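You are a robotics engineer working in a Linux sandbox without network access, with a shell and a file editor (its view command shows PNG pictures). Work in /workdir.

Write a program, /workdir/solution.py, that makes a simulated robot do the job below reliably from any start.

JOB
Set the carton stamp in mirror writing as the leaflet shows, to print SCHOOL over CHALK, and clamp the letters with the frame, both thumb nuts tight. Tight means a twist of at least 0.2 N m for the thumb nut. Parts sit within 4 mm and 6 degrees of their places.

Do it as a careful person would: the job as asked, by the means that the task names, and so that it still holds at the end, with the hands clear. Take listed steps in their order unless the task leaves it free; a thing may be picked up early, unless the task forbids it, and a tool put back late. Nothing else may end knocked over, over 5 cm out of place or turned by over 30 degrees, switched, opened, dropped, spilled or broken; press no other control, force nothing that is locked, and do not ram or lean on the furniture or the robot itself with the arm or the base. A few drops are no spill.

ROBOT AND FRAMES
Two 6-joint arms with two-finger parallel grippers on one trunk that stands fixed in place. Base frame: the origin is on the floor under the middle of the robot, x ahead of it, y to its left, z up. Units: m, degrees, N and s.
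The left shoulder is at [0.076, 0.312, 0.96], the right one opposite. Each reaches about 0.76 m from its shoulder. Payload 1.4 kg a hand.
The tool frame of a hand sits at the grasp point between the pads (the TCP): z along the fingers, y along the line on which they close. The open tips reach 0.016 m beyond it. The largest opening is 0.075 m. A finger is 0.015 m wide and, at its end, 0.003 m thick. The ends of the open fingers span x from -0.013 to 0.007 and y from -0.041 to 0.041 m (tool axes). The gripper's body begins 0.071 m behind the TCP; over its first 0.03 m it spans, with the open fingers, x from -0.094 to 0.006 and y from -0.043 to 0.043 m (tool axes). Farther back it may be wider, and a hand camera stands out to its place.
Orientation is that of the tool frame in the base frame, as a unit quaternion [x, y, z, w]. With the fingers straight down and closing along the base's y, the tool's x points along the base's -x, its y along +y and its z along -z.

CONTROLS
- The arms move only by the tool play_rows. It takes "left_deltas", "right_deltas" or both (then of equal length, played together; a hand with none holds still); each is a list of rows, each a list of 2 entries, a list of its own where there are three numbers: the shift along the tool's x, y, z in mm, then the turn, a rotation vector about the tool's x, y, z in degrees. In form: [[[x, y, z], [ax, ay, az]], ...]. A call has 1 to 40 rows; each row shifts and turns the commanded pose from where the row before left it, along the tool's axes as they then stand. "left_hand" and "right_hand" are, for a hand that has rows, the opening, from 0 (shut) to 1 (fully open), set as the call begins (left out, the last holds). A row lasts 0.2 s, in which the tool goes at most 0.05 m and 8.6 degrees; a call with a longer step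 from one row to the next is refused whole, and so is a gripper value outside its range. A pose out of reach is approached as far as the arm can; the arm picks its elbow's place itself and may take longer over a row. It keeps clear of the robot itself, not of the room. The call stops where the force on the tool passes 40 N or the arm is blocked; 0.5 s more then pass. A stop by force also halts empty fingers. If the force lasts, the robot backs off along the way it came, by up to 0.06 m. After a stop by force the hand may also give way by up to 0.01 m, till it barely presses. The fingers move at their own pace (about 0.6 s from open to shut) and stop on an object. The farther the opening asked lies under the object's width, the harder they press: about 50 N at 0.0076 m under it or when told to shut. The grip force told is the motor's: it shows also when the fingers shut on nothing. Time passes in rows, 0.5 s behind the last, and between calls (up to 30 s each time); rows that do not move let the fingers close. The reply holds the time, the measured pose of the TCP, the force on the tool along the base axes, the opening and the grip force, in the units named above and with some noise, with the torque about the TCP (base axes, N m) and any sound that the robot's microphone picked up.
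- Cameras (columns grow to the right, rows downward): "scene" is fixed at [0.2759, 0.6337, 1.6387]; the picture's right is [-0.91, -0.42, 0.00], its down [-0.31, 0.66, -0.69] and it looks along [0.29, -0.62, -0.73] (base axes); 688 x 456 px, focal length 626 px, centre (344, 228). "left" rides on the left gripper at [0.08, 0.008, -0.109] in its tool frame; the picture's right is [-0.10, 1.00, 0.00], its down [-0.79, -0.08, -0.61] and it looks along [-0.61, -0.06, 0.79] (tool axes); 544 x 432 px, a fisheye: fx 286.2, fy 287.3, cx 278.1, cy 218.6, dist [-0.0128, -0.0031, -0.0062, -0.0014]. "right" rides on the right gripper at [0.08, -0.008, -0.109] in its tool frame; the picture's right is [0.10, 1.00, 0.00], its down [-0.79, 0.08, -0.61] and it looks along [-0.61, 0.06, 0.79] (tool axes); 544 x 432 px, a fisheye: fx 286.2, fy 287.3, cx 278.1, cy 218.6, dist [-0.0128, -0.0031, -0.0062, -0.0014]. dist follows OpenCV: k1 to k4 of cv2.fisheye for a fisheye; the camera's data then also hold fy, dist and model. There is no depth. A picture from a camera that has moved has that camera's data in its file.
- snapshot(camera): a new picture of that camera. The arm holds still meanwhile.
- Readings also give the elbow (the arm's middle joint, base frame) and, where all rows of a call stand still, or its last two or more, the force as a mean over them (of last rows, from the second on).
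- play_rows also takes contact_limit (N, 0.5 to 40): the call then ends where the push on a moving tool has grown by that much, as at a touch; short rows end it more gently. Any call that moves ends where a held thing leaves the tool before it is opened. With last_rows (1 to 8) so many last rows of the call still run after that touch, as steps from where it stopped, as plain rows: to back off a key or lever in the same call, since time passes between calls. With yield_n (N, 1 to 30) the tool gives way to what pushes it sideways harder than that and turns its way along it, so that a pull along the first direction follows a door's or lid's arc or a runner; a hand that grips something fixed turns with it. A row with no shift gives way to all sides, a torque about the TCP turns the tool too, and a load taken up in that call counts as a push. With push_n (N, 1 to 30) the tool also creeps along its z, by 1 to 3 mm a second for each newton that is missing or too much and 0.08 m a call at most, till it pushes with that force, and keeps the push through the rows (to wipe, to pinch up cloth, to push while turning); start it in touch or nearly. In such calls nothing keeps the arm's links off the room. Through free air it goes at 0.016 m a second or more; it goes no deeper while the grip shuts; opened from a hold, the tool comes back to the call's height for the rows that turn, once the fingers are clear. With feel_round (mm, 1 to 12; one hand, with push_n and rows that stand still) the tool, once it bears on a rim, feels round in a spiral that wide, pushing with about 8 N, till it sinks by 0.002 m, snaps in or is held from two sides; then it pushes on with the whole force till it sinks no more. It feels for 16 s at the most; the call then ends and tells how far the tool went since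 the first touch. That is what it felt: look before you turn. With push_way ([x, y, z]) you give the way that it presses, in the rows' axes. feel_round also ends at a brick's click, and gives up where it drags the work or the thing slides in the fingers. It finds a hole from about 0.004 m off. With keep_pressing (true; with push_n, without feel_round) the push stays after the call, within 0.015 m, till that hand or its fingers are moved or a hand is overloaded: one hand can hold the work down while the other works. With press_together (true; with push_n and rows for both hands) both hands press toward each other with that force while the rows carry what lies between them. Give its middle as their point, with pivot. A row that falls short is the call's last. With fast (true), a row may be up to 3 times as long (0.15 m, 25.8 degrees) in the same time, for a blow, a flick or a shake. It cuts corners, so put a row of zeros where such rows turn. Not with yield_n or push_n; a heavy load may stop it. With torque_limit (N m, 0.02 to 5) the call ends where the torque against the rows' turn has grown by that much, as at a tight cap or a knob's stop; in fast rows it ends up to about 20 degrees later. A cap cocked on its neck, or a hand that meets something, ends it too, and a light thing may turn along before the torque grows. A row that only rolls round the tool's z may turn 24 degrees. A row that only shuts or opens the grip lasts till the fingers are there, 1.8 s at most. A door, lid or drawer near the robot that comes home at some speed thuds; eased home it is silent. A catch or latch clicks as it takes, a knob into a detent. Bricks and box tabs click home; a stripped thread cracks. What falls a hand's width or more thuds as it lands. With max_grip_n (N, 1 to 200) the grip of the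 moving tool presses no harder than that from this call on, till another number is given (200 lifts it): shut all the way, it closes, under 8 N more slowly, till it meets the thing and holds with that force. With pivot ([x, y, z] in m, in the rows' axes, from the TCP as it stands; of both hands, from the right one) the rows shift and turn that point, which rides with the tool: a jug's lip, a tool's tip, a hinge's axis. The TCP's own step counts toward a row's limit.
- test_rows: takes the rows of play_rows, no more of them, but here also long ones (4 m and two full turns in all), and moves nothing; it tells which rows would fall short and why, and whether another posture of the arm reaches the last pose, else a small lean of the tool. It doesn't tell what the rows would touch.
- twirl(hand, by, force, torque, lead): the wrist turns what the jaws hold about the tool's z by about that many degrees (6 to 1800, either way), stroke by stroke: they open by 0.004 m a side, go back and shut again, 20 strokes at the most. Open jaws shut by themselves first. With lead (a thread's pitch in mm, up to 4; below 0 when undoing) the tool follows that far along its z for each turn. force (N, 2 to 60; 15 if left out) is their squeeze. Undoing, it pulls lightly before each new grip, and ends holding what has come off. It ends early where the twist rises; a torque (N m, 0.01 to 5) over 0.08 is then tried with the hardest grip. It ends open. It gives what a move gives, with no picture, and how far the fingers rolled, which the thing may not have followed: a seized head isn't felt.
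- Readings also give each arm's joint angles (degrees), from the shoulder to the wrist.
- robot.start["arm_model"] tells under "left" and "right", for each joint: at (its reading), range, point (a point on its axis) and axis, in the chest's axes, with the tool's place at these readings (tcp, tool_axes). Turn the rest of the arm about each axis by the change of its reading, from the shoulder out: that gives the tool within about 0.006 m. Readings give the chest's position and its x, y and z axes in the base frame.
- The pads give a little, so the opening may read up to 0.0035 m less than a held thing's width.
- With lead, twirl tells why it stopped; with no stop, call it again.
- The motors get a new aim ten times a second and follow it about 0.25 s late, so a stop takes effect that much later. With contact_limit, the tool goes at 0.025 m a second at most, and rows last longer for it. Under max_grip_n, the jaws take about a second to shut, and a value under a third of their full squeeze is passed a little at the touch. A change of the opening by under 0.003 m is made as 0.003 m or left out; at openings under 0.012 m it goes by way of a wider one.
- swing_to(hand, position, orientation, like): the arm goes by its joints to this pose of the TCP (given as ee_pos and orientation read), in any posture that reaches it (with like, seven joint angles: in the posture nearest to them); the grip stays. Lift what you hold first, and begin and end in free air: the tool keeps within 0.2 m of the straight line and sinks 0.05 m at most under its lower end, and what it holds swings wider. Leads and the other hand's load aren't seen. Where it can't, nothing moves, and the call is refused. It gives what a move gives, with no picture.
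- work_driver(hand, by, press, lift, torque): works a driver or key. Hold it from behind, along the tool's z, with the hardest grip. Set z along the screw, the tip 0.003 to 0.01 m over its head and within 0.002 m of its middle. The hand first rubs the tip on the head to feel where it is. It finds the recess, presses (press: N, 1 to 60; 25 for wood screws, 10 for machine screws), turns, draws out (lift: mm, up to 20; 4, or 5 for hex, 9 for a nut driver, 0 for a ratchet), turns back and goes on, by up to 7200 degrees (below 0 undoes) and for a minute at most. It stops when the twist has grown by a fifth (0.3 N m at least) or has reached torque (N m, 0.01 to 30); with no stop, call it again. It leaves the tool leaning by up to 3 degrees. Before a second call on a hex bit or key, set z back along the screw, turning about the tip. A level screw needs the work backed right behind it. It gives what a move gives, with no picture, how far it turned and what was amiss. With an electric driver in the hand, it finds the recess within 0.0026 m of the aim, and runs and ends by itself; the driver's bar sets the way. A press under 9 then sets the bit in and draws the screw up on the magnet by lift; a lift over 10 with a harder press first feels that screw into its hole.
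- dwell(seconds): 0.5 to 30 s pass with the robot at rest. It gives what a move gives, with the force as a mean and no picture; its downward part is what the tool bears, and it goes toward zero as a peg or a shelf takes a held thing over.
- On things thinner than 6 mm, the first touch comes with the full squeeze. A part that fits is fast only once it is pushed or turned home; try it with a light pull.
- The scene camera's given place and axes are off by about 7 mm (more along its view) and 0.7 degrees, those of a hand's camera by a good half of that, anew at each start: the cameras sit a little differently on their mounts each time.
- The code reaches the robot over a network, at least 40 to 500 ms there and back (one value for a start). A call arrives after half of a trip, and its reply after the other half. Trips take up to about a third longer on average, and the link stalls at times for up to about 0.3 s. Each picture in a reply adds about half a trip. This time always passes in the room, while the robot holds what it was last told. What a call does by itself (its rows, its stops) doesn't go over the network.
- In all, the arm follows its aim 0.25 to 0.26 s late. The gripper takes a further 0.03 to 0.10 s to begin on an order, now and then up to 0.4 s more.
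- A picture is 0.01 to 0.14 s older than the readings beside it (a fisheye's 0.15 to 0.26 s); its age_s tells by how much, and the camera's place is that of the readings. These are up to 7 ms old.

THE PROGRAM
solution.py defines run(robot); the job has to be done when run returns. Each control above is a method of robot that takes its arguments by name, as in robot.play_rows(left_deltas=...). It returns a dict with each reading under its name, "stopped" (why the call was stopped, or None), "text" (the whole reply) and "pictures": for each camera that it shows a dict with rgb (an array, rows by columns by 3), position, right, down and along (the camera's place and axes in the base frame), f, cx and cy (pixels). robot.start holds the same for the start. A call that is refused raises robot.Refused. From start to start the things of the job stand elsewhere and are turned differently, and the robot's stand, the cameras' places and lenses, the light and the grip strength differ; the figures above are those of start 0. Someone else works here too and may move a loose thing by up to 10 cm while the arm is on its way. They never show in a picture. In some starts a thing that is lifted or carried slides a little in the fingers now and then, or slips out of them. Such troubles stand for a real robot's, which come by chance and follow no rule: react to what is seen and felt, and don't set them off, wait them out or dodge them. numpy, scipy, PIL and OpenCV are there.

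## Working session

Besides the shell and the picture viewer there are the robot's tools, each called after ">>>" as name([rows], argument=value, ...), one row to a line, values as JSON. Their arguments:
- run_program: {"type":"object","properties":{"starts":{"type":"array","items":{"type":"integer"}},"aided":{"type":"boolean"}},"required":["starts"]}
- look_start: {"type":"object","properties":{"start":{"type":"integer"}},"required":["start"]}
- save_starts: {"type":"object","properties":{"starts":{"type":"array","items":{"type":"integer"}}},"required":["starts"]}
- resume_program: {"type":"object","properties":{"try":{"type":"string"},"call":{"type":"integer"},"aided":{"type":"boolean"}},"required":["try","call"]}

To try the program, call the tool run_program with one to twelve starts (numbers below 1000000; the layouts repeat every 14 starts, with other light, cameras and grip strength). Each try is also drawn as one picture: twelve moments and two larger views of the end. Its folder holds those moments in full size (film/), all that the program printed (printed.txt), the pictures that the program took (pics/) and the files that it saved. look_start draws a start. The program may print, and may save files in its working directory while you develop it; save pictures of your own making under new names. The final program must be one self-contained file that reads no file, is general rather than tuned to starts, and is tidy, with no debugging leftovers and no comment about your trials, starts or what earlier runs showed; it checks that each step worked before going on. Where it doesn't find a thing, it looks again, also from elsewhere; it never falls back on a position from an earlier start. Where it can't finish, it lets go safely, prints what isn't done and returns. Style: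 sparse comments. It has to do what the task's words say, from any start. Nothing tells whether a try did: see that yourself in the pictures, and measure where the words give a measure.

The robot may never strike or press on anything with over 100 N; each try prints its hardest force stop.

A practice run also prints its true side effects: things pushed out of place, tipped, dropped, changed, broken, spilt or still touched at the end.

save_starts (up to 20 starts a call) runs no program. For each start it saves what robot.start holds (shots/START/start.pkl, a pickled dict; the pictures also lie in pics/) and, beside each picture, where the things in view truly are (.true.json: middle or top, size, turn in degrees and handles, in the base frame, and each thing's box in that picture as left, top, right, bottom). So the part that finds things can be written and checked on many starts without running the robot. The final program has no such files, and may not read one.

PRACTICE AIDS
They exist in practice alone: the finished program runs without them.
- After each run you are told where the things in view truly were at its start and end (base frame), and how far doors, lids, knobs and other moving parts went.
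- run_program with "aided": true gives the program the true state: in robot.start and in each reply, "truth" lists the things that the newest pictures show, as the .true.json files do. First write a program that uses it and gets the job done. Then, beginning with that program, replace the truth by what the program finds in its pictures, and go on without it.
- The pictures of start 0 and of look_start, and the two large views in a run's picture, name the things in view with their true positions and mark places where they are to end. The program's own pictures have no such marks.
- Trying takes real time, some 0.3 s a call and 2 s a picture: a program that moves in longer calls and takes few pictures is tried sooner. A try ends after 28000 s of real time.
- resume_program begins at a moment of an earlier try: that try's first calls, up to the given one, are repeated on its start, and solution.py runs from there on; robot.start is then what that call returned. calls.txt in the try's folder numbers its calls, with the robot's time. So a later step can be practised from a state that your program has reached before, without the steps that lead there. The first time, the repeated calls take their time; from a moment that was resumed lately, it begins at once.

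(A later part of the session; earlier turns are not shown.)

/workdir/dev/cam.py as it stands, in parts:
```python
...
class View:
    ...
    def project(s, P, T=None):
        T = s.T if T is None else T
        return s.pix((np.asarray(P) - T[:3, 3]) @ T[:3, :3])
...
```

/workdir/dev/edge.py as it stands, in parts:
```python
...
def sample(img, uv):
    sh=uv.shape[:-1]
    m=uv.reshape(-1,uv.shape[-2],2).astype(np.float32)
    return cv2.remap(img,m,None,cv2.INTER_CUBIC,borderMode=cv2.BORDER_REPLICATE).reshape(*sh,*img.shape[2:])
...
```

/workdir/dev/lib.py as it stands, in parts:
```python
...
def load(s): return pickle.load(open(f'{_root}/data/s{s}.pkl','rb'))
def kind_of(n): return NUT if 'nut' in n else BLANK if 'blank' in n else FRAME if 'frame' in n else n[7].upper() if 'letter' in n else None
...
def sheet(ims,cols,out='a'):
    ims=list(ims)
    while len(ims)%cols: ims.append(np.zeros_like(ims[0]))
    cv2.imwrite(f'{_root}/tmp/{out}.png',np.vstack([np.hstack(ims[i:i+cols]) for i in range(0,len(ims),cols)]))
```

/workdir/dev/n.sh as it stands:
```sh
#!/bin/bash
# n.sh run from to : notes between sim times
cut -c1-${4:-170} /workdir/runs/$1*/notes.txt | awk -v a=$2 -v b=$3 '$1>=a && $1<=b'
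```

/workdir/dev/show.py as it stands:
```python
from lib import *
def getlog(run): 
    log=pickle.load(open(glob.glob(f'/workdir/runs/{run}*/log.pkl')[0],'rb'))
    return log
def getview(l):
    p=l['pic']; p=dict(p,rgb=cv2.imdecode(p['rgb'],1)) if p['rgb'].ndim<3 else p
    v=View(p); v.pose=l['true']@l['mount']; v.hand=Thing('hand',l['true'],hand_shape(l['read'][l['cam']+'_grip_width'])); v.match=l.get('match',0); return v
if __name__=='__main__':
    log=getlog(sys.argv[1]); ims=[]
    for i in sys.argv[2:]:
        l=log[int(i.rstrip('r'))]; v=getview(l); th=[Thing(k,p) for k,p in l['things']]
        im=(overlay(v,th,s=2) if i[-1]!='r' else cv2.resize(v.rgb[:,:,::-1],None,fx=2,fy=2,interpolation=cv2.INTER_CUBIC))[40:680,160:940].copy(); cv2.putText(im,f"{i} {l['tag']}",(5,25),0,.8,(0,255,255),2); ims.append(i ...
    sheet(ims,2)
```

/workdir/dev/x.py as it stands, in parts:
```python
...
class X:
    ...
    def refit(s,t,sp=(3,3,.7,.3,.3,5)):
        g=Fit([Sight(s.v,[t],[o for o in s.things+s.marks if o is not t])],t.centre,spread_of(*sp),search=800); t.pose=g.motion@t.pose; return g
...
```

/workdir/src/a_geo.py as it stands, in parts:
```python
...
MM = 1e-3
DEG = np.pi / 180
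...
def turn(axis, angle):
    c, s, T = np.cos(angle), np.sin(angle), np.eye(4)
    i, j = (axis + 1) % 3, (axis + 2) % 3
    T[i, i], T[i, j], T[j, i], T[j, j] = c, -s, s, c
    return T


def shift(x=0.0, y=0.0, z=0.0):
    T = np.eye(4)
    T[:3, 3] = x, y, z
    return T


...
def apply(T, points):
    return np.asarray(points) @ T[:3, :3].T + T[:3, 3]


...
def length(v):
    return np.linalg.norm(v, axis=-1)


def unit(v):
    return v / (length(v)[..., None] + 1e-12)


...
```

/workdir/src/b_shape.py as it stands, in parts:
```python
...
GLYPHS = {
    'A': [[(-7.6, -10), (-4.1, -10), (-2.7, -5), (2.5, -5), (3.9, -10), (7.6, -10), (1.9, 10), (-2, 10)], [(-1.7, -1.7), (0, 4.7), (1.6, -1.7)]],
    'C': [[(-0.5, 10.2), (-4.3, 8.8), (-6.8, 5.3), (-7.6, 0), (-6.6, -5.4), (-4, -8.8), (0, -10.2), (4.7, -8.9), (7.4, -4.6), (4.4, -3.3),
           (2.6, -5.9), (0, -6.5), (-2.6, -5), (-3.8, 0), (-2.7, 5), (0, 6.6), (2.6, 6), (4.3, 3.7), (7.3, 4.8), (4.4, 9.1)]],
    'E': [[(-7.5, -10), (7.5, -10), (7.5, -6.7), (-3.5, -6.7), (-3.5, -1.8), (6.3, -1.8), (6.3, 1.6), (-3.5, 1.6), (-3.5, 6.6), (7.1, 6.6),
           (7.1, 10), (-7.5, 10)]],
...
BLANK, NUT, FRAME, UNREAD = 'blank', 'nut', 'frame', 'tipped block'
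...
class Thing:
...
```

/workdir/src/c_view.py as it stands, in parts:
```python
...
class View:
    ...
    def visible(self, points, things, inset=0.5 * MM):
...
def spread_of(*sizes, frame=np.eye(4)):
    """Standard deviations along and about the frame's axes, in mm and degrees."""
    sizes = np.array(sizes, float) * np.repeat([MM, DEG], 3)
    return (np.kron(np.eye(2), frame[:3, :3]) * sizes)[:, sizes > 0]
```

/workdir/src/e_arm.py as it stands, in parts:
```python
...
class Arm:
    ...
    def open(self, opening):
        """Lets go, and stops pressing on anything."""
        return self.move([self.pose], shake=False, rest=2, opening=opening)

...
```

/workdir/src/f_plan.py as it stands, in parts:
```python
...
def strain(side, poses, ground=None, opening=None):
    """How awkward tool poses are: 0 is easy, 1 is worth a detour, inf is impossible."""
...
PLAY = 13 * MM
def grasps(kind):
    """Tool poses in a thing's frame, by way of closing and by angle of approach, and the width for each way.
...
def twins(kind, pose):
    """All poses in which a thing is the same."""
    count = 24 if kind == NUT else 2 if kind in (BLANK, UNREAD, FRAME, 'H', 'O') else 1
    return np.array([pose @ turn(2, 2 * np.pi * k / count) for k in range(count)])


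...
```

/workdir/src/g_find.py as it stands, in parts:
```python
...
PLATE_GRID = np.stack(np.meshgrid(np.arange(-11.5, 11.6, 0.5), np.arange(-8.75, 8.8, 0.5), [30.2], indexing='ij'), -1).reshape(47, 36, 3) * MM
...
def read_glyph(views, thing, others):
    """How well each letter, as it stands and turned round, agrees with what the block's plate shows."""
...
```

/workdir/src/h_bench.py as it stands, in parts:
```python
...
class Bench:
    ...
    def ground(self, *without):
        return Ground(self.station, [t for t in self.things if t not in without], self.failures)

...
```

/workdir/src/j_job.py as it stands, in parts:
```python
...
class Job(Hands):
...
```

```bash
cd /workdir; dev/n.sh 028_start4 1290 1385 150; echo; dev/n.sh 028_start4 40 500 120 | grep -v -E " (shut|found [A-Z]) " | grep -v inspect0; echo;  dev/n.sh 028_start5 0 900 150 | grep -E " K |MISHAP" | head -12
```

```text
1293 c458 #128 held blank m0.69 e18 (-23,51,857) y-1 t10 [1.2 -0.1 -0.9 0.2 1.4 0.7] 0.79
1303 c462 #128 home [0.4 -0.7 1.0 -0.2 -0.2 -0.2]
1306 c465 #129 sits blank m0.63 e9 (-26,50,811) y-1 t2 [0.1 -0.6 1.1 0.6 -1.9 -0.6] 0.77
1306 c465 #129 STEP proofread
1315 c469 #131 sits S m0.69 e28 (27,-51,811) y0 t1 [1.6 -0.5 -0.4 0.2 -1.5 0.0] 0.81 6.80 6.64
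1315 c469 #131 sits C m0.65 e22 (27,-32,811) y-1 t2 [1.3 -1.7 -0.1 -1.2 -2.1 -1.4] 0.81 0.00 0.00
1315 c469 #131 sits H m0.69 e27 (27,-12,811) y-1 t2 [1.3 -1.9 -0.6 -2.0 -1.4 -0.5] 0.81 8.91 8.84
1315 c469 #131 sits O m0.68 e25 (27,8,811) y0 t2 [0.9 -2.0 -0.4 -1.3 -1.2 0.1] 0.81 8.53 8.53
1315 c469 #131 sits O m0.68 e25 (27,28,811) y-0 t2 [1.0 -2.1 -0.4 -1.1 -1.2 -0.3] 0.81 8.26 8.27
1315 c469 #131 sits L m0.63 e19 (26,50,811) y-1 t1 [0.5 -0.9 -0.4 0.3 -0.9 -1.5] 0.81 8.68 -2.79
1315 c469 #131 sits C m0.66 e29 (-25,-51,811) y-0 t2 [1.4 -0.9 -0.6 -0.3 -1.7 -0.2] 0.81 8.29 5.34
1315 c469 #131 sits H m0.71 e35 (-25,-31,811) y-0 t2 [1.2 -1.4 -0.7 -1.1 -1.4 -0.4] 0.81 8.77 8.52
1315 c469 #131 sits A m0.64 e25 (-26,-12,811) y0 t2 [0.3 -1.8 -0.3 -1.4 -0.8 0.3] 0.81 8.83 1.38
1315 c469 #131 sits L m0.70 e27 (-26,8,811) y-0 t2 [0.6 -2.6 -0.4 -2.1 -0.6 -0.1] 0.81 8.65 -3.31
1315 c469 #131 sits K m0.74 e35 (-26,29,811) y-1 t1 [0.4 -1.5 -0.4 0.2 -1.0 -0.7] 0.81 8.34 1.30
1315 c469 #131 sits blank m0.70 e15 (-27,51,810) y-0 t0 [-0.6 -0.0 0.4 -0.2 -0.5 -0.3] 0.81
1315 c469 #131 STEP lay_frame
1315 c469 #131 plan frame m0.60 e308 (-135,-0,771) y0 t0 right 8.00 2.80
1324 c472 #132 pick frame m0.80 e73 (-135,-1,771) y0 t0 [-0.0 -0.3 0.3 -0.1 0.0 0.0] 0.79
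1329 c474 #132 shut 39.20 [-0.1 0.6 -1.4 0.1 0.2 0.2]
1338 c478 #133 held frame m0.72 e32 (-6,-3,866) y-0 t8 [-0.1 -0.1 -1.2 0.2 -0.2 -0.0] 0.83
1343 c481 #134 held frame m0.56 e16 (-5,-2,846) y-0 t8 [0.2 0.0 -0.1 -0.1 0.1 -0.0] 0.83
1351 c484 #134 feel [1.2 -1.7 41.9 -0.1 -0.1 -0.3]
1355 c485 #134 feel [-6.3 -2.1 29.4 -0.4 1.8 -0.2]
1359 c486 #134 feel [-0.9 -1.1 17.8 -0.1 0.5 -0.1]
1363 c487 #134 feel [0.1 -0.9 8.9 0.1 -0.3 -0.0]
1366 c490 #135 sits frame m0.42 e4 (-1,-1,807) y0 t1 [-0.1 -1.2 1.0 0.1 0.5 0.3] 0.46
1366 c490 #135 MISHAP the frame does not sit on the holder
1383 c497 #138 frame frame m0.44 e17 (0,-2,807) y0 t0
1383 c497 #138 MISHAP no hand can take the frame

45 c22 #-1 mount left 0.83
45 c22 #-1 mount right 0.87
45 c22 #8 drift [8 -11] 0.71 0.63 0.62 0.65 0.63 0.75 0.69 0.57 0.66
45 c22 #17 drift [0 -0] 0.71 0.63 0.62 0.65 0.63 0.75 0.69 0.57 0.66
45 c22 #17 found nut m0.83 e105 (51,328,759) y0 t0
45 c22 #17 found nut m0.74 e64 (60,-285,759) y-1 t0
45 c22 #17 doubt 1.59
81 c28 #20 inspect blank m0.46 e13 (4,-116,814) y-125 t159
81 c28 #20 doubt 1.51
129 c35 #23 inspect blank m0.80 e81 (-66,374,751) y150 t90
129 c35 #23 found tipped block m0.80 e81 (-66,374,751) y150 t90
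129 c35 #23 doubt 1.28
146 c41 #26 inspect blank m0.76 e18 (80,224,762) y153 t90
146 c41 #26 doubt 1.10
174 c48 #29 inspect blank m0.69 e10 (104,-59,758) y39 t157
174 c48 #29 doubt 1.08
224 c55 #32 inspect blank m0.33 e-10 (-191,350,765) y-96 t157
224 c55 #32 doubt 1.05
248 c62 #35 inspect nut m0.43 e7 (-199,-342,751) y35 t40
248 c62 #35 doubt 1.03
280 c69 #38 inspect letter m0.60 e34 (-68,371,750) y-31 t91
280 c69 #38 doubt 0.97
308 c75 #41 inspect nut m0.31 e-4 (-136,106,761) y-74 t162
308 c75 #41 doubt 0.93
345 c81 #44 inspect blank m0.47 e11 (-100,81,762) y-1 t178
345 c81 #44 doubt 0.93
372 c87 #47 inspect blank m0.50 e15 (-171,62,762) y-180 t180
372 c87 #47 STEP set_block S 0.03 0
422 c106 #56 found nut m0.81 e103 (51,328,759) y1 t0
422 c106 #56 found nut m0.77 e47 (60,-285,759) y0 t0
422 c106 #56 doubt 1.55
450 c113 #59 inspect blank m0.76 e73 (-66,374,751) y150 t90
450 c113 #59 found tipped block m0.76 e73 (-66,374,751) y150 t90
469 c117 #60 pick O m0.63 e29 (87,-118,766) y-75 t1 [-1.3 -1.9 0.8 -0.4 0.1 -0.8] 0.70 7.55 7.56
486 c124 #61 held O m0.53 e16 (-159,166,798) y-60 t0 [-1.3 0.1 1.0 -0.1 -0.6 -0.0] 0.63
492 c128 #62 plan S m0.71 e123 (-20,-147,766) y-172 t1 right True 1.16

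305 c111 #44 MISHAP the H is not where it was
577 c226 #66 MISHAP the A is not where it was
734 c293 #81 STEP set_block K -0.03 4
734 c293 #81 MISHAP there is no K that a hand can take
750 c300 #84 MISHAP there is no K that a hand can take
775 c307 #87 MISHAP there is no K that a hand can take
799 c314 #90 MISHAP there is no K that a hand can take
824 c321 #93 MISHAP there is no K that a hand can take
854 c328 #96 MISHAP there is no K that a hand can take
879 c335 #99 MISHAP there is no K that a hand can take
```

```bash
cd /workdir; dev/n.sh 028_start7 40 1400 110 | grep -E " (inspect|found K|STEP|plan K) " | head -70; grep -B6 -A3 "MISHAP the left" runs/028_start13/notes.txt | cut -c1-150
```

```text
87 c30 #22 inspect letter m0.71 e83 (104,-115,765) y9 t1
114 c37 #25 inspect blank m0.77 e73 (-108,246,765) y-88 t0
132 c43 #28 inspect K m0.59 e61 (-16,382,755) y73 t98
132 c43 #28 found K m0.59 e61 (-16,382,755) y73 t98
160 c50 #31 inspect letter m0.48 e10 (138,-100,756) y52 t151
199 c56 #34 inspect blank m0.51 e16 (144,-115,763) y-134 t105
236 c62 #37 inspect blank m0.45 e12 (145,-51,828) y107 t28
286 c69 #40 inspect blank m0.44 e10 (-17,390,756) y115 t95
311 c75 #43 inspect blank m0.42 e5 (-103,82,767) y-74 t159
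355 c82 #46 inspect blank m0.35 e-8 (-223,-131,756) y90 t148
379 c88 #49 inspect blank m0.53 e24 (147,-22,757) y-63 t117
379 c88 #49 STEP set_block S 0.03 0
490 c116 #62 inspect letter m0.73 e86 (102,-118,767) y9 t2
515 c123 #65 inspect K m0.58 e57 (-16,382,755) y74 t98
515 c123 #65 found K m0.58 e57 (-16,382,755) y74 t98
548 c129 #68 inspect blank m0.78 e81 (-108,246,765) y92 t0
566 c135 #71 inspect blank m0.65 e9 (77,274,760) y21 t2
598 c141 #74 inspect blank m0.33 e-10 (-239,445,752) y-94 t35
620 c147 #77 inspect letter m0.46 e14 (-195,40,793) y-74 t160
670 c154 #80 inspect A m0.69 e102 (-173,-374,755) y-90 t0
696 c161 #83 inspect blank m0.74 e59 (-17,381,755) y72 t97
725 c168 #86 inspect blank m0.52 e13 (-110,-45,762) y-90 t89
766 c174 #89 inspect blank m0.51 e21 (120,-94,769) y164 t86
808 c180 #92 inspect blank m0.46 e12 (-12,4,824) y-30 t103
808 c180 #92 inspect blank m0.45 e11 (-10,14,815) y-134 t158
808 c180 #92 inspect nut m0.51 e23 (-21,41,810) y-74 t151
808 c180 #92 inspect blank m0.46 e14 (-8,36,817) y98 t31
808 c180 #92 inspect blank m0.45 e11 (-19,-2,823) y81 t53
808 c180 #92 inspect nut m0.43 e8 (30,-24,815) y-107 t134
808 c180 #92 inspect nut m0.42 e6 (-57,4,806) y-83 t45
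808 c180 #92 inspect blank m0.42 e5 (42,-33,827) y134 t115
808 c180 #92 inspect nut m0.47 e17 (-22,40,810) y-22 t148
808 c180 #92 inspect blank m0.45 e11 (33,51,818) y163 t96
808 c180 #92 inspect blank m0.41 e4 (-22,-2,826) y-115 t118
808 c180 #92 inspect blank m0.45 e11 (42,-35,814) y170 t95
808 c180 #92 inspect blank m0.47 e14 (-5,37,815) y89 t32
808 c180 #92 inspect blank m0.46 e14 (34,54,819) y142 t152
808 c180 #92 inspect letter m0.41 e5 (-15,-44,821) y90 t140
808 c180 #92 inspect letter m0.45 e11 (-8,-51,813) y90 t151
808 c180 #92 inspect nut m0.48 e18 (-21,50,810) y-2 t151
808 c180 #92 inspect blank m0.44 e10 (26,46,824) y-110 t24
808 c180 #92 inspect blank m0.51 e22 (-32,-57,820) y115 t86
808 c180 #92 inspect nut m0.46 e12 (55,-36,810) y-156 t133
808 c180 #92 inspect blank m0.45 e11 (-13,94,817) y-25 t104
808 c180 #92 inspect blank m0.47 e13 (11,86,809) y-102 t120
808 c180 #92 inspect blank m0.62 e8 (-15,-84,768) y-96 t36
808 c180 #92 inspect blank m0.72 e12 (22,-81,770) y-0 t53
808 c180 #92 inspect nut m0.44 e9 (-22,48,811) y-77 t151
808 c180 #92 inspect blank m0.48 e17 (37,87,816) y-104 t120
808 c180 #92 inspect nut m0.44 e10 (-25,-92,818) y71 t139
808 c180 #92 inspect blank m0.69 e7 (21,-73,777) y40 t102
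808 c180 #92 inspect blank m0.43 e8 (3,84,810) y78 t31
808 c180 #92 inspect blank m0.46 e13 (-3,89,812) y39 t157
808 c180 #92 inspect letter m0.60 e11 (-19,-81,765) y83 t138
808 c180 #92 inspect blank m0.46 e9 (17,-99,806) y-12 t168
808 c180 #92 inspect blank m0.60 e10 (-23,83,768) y178 t101
808 c180 #92 inspect blank m0.54 e4 (33,109,763) y101 t89
808 c180 #92 inspect blank m0.50 e10 (-19,-93,772) y171 t127
808 c180 #92 inspect letter m0.52 e10 (42,-136,775) y-19 t140
852 c186 #95 inspect letter m0.46 e8 (-125,14,764) y90 t143
852 c186 #95 inspect blank m0.52 e16 (-106,-12,767) y90 t146
852 c186 #95 inspect blank m0.50 e14 (-161,36,766) y1 t87
852 c186 #95 inspect blank m0.44 e8 (-95,22,769) y-84 t50
852 c186 #95 inspect blank m0.45 e8 (-165,-40,766) y179 t4
852 c186 #95 inspect blank m0.47 e12 (-109,-34,770) y-77 t140
852 c186 #95 inspect blank m0.44 e6 (-161,-28,765) y0 t85
852 c186 #95 inspect blank m0.51 e19 (-88,17,765) y87 t140
852 c186 #95 inspect blank m0.38 e-1 (-180,15,784) y-90 t95
852 c186 #95 inspect blank m0.45 e7 (-164,-34,762) y90 t177
852 c186 #95 inspect blank m0.52 e20 (-92,23,770) y-84 t40
682 c277 #73 home [-1.5 -1.6 1.8 -0.2 -0.1 -0.3]
685 c280 #74 sits K m0.63 e29 (-27,33,813) y2 t2 [-0.5 2.5 1.1 -1.9 -0.1 1.3] 0.75 8.02 4.97
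685 c280 #74 STEP set_block blank -0.03 5
685 c280 #74 plan blank m0.77 e68 (-51,370,759) y103 t22 left True 0.53
694 c283 #75 pick blank m0.79 e30 (-49,370,757) y102 t22 [1.7 -0.0 -1.3 -0.4 -0.5 -0.3] 0.77
698 c284 #75 miss [-16.8 0.1 -18.8 0.2 4.1 -0.1] [-0.1 0.5 2.6 -0.1 -0.2 -0.2]
698 c284 #75 MISHAP the left arm stopped: something is in the way
700 c285 #75 plan blank m0.77 e68 (-49,370,757) y102 t22 left False 1.10
708 c288 #76 pick blank m0.45 e5 (-49,371,757) y-76 t22 [0.1 1.1 -0.2 -0.0 1.2 1.3] 0.54
713 c290 #76 shut 18.60 [1.4 0.4 0.5 0.1 0.0 0.2]
```

```bash
cd /workdir; dev/n.sh 028_start5 40 300 130 | grep -v -E " (shut|inspect0|sits|home|held|doubt) " | head -36; dev/n.sh 028_start5 620 780 150 | grep -v -E " (shut|inspect0) "
```

```text
50 c24 #-1 mount left 0.78
50 c24 #-1 mount right 0.88
50 c24 #9 drift [-24 1] 0.72 0.78 0.65 0.71 0.75 0.68 0.78 0.68 0.68 0.72
50 c24 #19 drift [-0 0] 0.72 0.78 0.65 0.71 0.75 0.68 0.78 0.68 0.68 0.72
50 c24 #19 found A m0.80 e101 (-82,-378,755) y116 t0
50 c24 #19 found C m0.80 e135 (29,290,766) y-87 t0
50 c24 #19 found E m0.75 e187 (-65,-241,766) y-0 t1
50 c24 #19 found O m0.80 e154 (1,-258,766) y-115 t1
50 c24 #19 found C m0.72 e113 (84,280,766) y-172 t0
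50 c24 #19 found R m0.73 e125 (-65,-181,766) y90 t1
50 c24 #19 found H m0.77 e195 (-128,-248,766) y-127 t0
50 c24 #19 found O m0.78 e139 (-34,194,766) y151 t1
50 c24 #19 found L m0.76 e140 (-59,302,766) y162 t1
50 c24 #19 found nut m0.73 e56 (71,-313,759) y-1 t0
50 c24 #19 found nut m0.79 e73 (32,194,759) y-0 t0
50 c24 #19 found H m0.71 e112 (91,-33,766) y-154 t1
99 c31 #22 inspect blank m0.76 e67 (-155,258,764) y154 t0
99 c31 #22 found blank m0.76 e67 (-155,258,764) y154 t0
119 c37 #25 inspect blank m0.77 e77 (-139,382,750) y-41 t89
119 c37 #25 found tipped block m0.77 e77 (-139,382,750) y-41 t89
147 c44 #28 inspect S m0.72 e124 (-15,-146,766) y-21 t1
147 c44 #28 found S m0.72 e124 (-15,-146,766) y-21 t1
168 c51 #31 inspect blank m0.77 e76 (36,385,750) y-53 t89
168 c51 #31 found tipped block m0.77 e76 (36,385,750) y-53 t89
168 c51 #31 STEP set_block S 0.03 0
187 c55 #32 pick H m0.68 e29 (92,-33,765) y-155 t1 [0.9 0.3 -0.7 0.3 -0.3 -0.1] 0.74 9.00 9.13
204 c64 #34 found H m0.73 e43 (-19,-309,765) y38 t0
204 c64 #34 plan S m0.72 e124 (-15,-146,766) y-21 t1 right True 0.11
210 c67 #35 pick S m0.80 e50 (-15,-146,766) y-21 t1 [-0.1 0.3 0.1 0.6 0.1 0.1] 0.66 7.86 7.18
231 c79 #37 STEP set_block C 0.03 1
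231 c79 #37 plan C m0.72 e113 (84,280,766) y-172 t0 left False 1.19
243 c83 #38 pick C m0.69 e35 (85,280,765) y-173 t1 [1.2 0.2 -0.3 0.2 -0.7 -0.4] 0.88 8.74 5.68
260 c92 #40 found C m0.72 e37 (-99,164,766) y139 t0
260 c92 #40 plan C m0.72 e37 (-99,164,766) y139 t0 left True 0.15
268 c95 #41 pick C m0.79 e47 (-99,164,766) y140 t1 [0.2 0.2 0.2 1.2 -0.6 1.5] 0.65 8.43 4.72
293 c107 #43 STEP set_block H 0.03 2
626 c248 #71 held A m0.56 e19 (-23,-4,859) y0 t10 [-0.6 -0.4 -1.2 0.3 0.3 0.1] 0.86
634 c252 #71 home [-0.1 0.6 -0.3 -0.0 0.1 -0.0]
638 c255 #72 sits A m0.75 e33 (-27,-9,812) y1 t2 [-1.6 0.6 0.2 -0.2 2.0 1.1] 0.81 9.19 3.02
638 c255 #72 STEP set_block L -0.03 3
638 c255 #72 plan tipped block m0.77 e77 (-139,382,750) y-41 t89 left False 1.44
651 c259 #73 pick tipped block m0.62 e15 (-138,383,751) y140 t89 [1.5 0.4 0.3 0.1 -0.8 1.5] 0.81
672 c266 #74 held tipped block m0.64 e15 (-70,154,798) y-0 t2 [1.0 0.4 -0.8 -0.1 -2.1 1.1] 0.48
692 c276 #78 inspect L m0.76 e129 (-68,149,765) y-179 t0
692 c276 #78 found L m0.76 e129 (-68,149,765) y-179 t0
692 c276 #78 plan L m0.76 e129 (-68,149,765) y-179 t0 left True 0.43
702 c279 #79 pick L m0.76 e42 (-68,149,765) y-179 t1 [0.1 -0.2 -0.2 0.1 -0.1 -0.2] 0.81 9.75 -2.68
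722 c286 #80 held L m0.53 e15 (-26,20,851) y1 t10 [0.1 0.1 -0.8 -0.4 1.0 -0.4] 0.87
730 c290 #80 home [-1.5 -3.4 -1.7 -0.4 0.4 0.0]
734 c293 #81 sits L m0.73 e41 (-27,8,811) y-1 t2 [-1.7 -1.8 -0.7 -0.1 2.2 -1.1] 0.84 8.14 -3.76
734 c293 #81 STEP set_block K -0.03 4
734 c293 #81 MISHAP there is no K that a hand can take
750 c300 #84 inspect blank m0.72 e67 (35,385,750) y-54 t89
750 c300 #84 found tipped block m0.72 e67 (35,385,750) y-54 t89
750 c300 #84 MISHAP there is no K that a hand can take
775 c307 #87 inspect blank m0.73 e68 (35,385,750) y-54 t89
775 c307 #87 found tipped block m0.73 e68 (35,385,750) y-54 t89
775 c307 #87 MISHAP there is no K that a hand can take
```

```bash
cd /workdir && cat >> dev/show.py <<'E'
def getstate(run,call):
    st=pickle.loads(pickle.load(open(glob.glob(f'/workdir/runs/{run}*/states.pkl')[0],'rb'))[call])
    s=Job.__new__(Job); s.failures=[]; s.note=lambda *a:None; s.losses=[]; s.empties=[]
    s.station=Thing('station',st['station']); s.things=[Thing(k,p) for k,p,_ in st['things']]; s.done=[t for t,x in zip(s.things,st['things']) if x[2]]
    s.frame=next((t for t in s.things if t.kind==FRAME),None); return s
E
cat > dev/q.py <<'E'
from show import *
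j=getstate('028_start5',293); t=[t for t in j.things if t.kind==UNREAD][0]; print(t.pose)
g=j.ground(t); holds,w=grasps(t.kind)
for k in range(6):
    for s in twins(t.kind,t.pose):
        a=strain('left',s@holds[k]); b=strain('left',s@holds[k],g,w[k]+PLAY)
        print(k,[(i,round(a[i],1),round(b[i],1)) for i in np.flatnonzero(np.isfinite(a)).tolist()].__repr__().replace('np.float64',''))
E
cd dev && OMP_NUM_THREADS=1 python q.py | cut -c1-400; python show.py 028_start5 82 83 84 84r
```

```text
[[ 0.6   0.01  0.8   0.53]
 [-0.8   0.01  0.6   0.36]
 [-0.   -1.    0.01  0.75]
 [ 0.    0.    0.    1.  ]]
0 [(13, (0.1), (inf)), (14, (0.0), (inf)), (15, (0.0), (inf)), (16, (0.0), (inf)), (17, (0.0), (inf)), (18, (0.0), (inf)), (19, (0.1), (inf))]
0 []
1 []
1 [(13, (0.1), (0.1)), (14, (0.0), (0.0)), (15, (0.0), (0.0)), (16, (0.0), (0.0)), (17, (0.0), (0.0)), (18, (0.0), (0.0)), (19, (0.1), (inf))]
2 [(13, (0.1), (0.1)), (14, (0.0), (0.0)), (15, (0.0), (0.0)), (16, (0.0), (0.0)), (17, (0.0), (0.0)), (18, (0.0), (0.0)), (19, (0.1), (inf))]
2 []
3 []
3 [(13, (0.1), (0.1)), (14, (0.0), (0.0)), (15, (0.0), (0.0)), (16, (0.0), (0.0)), (17, (0.0), (0.0)), (18, (0.0), (0.0)), (19, (0.1), (inf))]
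4 []
4 []
5 []
5 []
```

View /workdir/tmp/a.png

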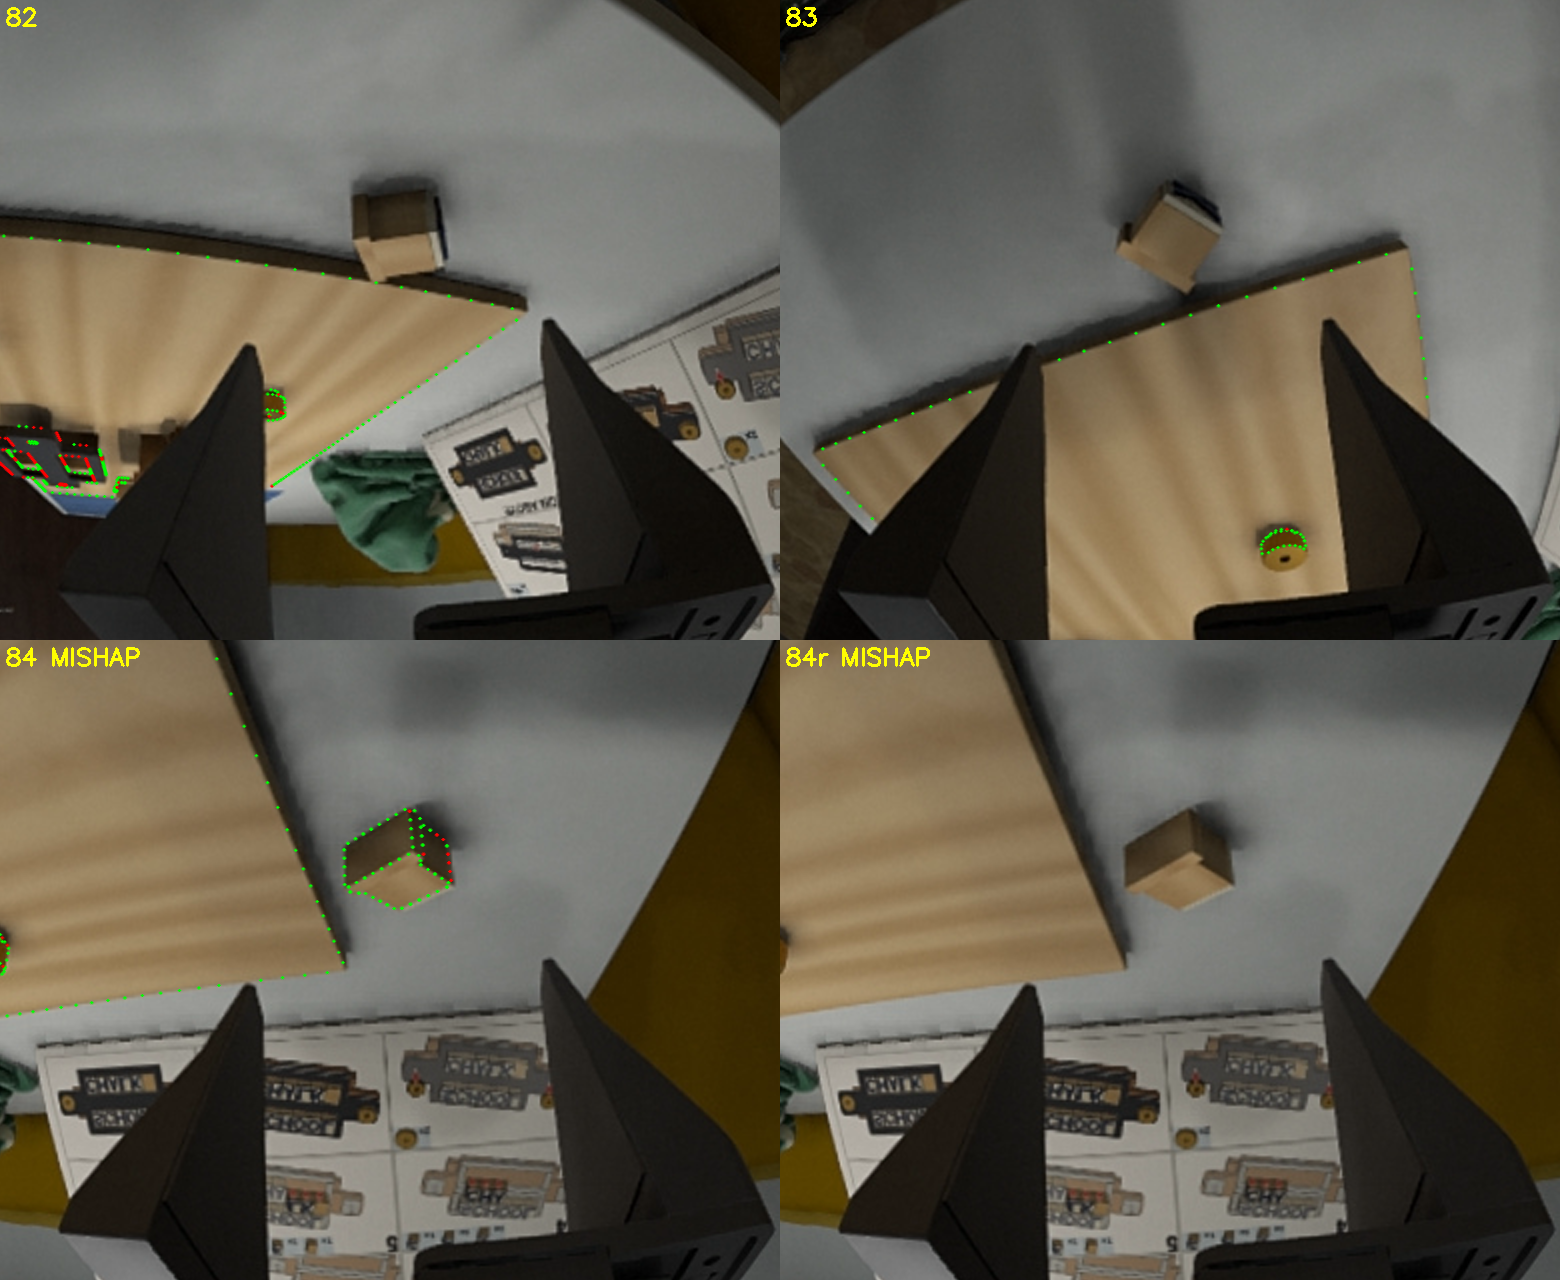

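```bash
cd /workdir && cat > dev/q.py <<'E'
from show import *
G=np.stack(np.meshgrid(np.arange(-13,13.01,.1),np.arange(-10,10.01,.1),[30.8],indexing='ij'),-1).reshape(261,201,3)*MM
ims=[];keep=[]
for run in ['021_start3','021_start8','027_start1/','027_start12','028_start4','028_start5','028_start7','028_start13']:
    log=pickle.load(open(f'/workdir/runs/{run}/log.pkl','rb'))
    F=[t['centre'] for l in log for t in l['truth'] if 'frame' in t['name']][0]; S=np.array([F[0]+.135,F[1],0])
    for i,l in enumerate(log):
        if i<20: continue
        tr=[t for t in l['truth'] if kind_of(t['name'])=='S']
        if not tr or tr[0]['tilt']>3: continue
        t=tr[0]; st=l['things'][0][1]; c=apply(st,np.array(t['centre'])-S)
        pose=shift(c[0],c[1],t['foot_top_z'][0])@turn(2,(t['yaw']+90)*DEG)
        cam=(l['true']@l['mount'])[:3,3]; d=cam-c
        if length(d)>.2 or unit(d)[2]<.62: continue
        v=getview(l); oth=[Thing(k,p) for k,p in l['things'] if length(p[:3,3]-pose[:3,3])>.012]
        if not v.visible(apply(pose,PLATE_GRID[::9,::7].reshape(-1,3)),oth).all(): continue
        th=refit([v],Thing('S',pose),oth,spread_of(2,2,.3,.3,.3,2))
        if th.match<.5: continue
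        a=read_glyph([v],th,oth)[-1]
        im=v.sample(v.project(apply(th.pose,G))); keep.append((run,i,th.pose,im,length(d),unit(d)[2],a))
keep.sort(key=lambda k:k[4]/k[5]**2)
pickle.dump(keep,open('/workdir/tmp/S.pkl','wb'))
print(len(keep)); print(' '.join(f'{k[6][0]:.2f}/{k[6][0]-k[6][1]:+.2f}' for k in keep))
def draw(im):
    im=np.uint8(np.clip(im[:,:,::-1]*230/np.percentile(im,98),0,255)).copy()
    cv2.polylines(im,[np.int32(np.array(GLYPHS['S'][0])*10+(100,130))],True,(0,0,255)); return im[::-1].copy()
ims=[draw(k[3]) for k in keep[:13]]+[draw(np.mean([k[3]/k[3].mean() for k in keep[:25]],0))]
sheet(ims,7)
E
cd dev && OMP_NUM_THREADS=1 python q.py | cut -c1-1500; fc-list | grep -i bold | head; find / -iname "*bold*.ttf" 2>/dev/null | head
```

```text
97
0.88/+0.05 0.83/+0.04 0.87/+0.02 0.89/+0.04 0.91/+0.06 0.85/+0.02 0.86/+0.07 0.86/+0.05 0.91/+0.08 0.89/+0.04 0.88/+0.05 0.85/+0.04 0.87/+0.04 0.91/+0.06 0.86/+0.01 0.86/+0.05 0.83/+0.02 0.92/+0.06 0.94/+0.06 0.90/+0.03 0.89/+0.05 0.86/+0.06 0.92/+0.06 0.87/+0.03 0.91/+0.06 0.93/+0.07 0.92/+0.06 0.93/+0.06 0.84/+0.03 0.89/+0.04 0.90/+0.06 0.85/+0.04 0.91/+0.05 0.86/+0.02 0.89/+0.05 0.86/+0.02 0.82/+0.06 0.84/+0.04 0.86/+0.04 0.84/+0.04 0.93/+0.03 0.81/+0.04 0.90/+0.05 0.94/+0.03 0.85/+0.01 0.89/+0.04 0.88/+0.04 0.88/+0.05 0.88/+0.03 0.88/+0.03 0.88/+0.04 0.91/+0.03 0.81/+0.03 0.86/+0.04 0.89/+0.03 0.88/+0.04 0.81/+0.02 0.90/+0.03 0.90/+0.04 0.86/+0.02 0.83/+0.02 0.83/+0.02 0.88/+0.04 0.87/+0.02 0.87/+0.03 0.82/+0.02 0.87/+0.03 0.86/+0.01 0.89/+0.05 0.86/+0.03 0.89/+0.03 0.88/+0.01 0.86/+0.03 0.81/+0.01 0.81/+0.02 0.83/+0.03 0.89/+0.02 0.82/+0.02 0.83/+0.02 0.85/+0.02 0.89/+0.02 0.87/+0.02 0.85/+0.02 0.78/+0.03 0.83/+0.02 0.86/+0.02 0.83/+0.02 0.87/+0.02 0.92/+0.05 0.89/+0.04 0.84/+0.02 0.86/+0.03 0.84/+0.04 0.86/+0.03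 0.92/+0.05 0.88/+0.05 0.83/+0.04bash: fc-list: command not found
```

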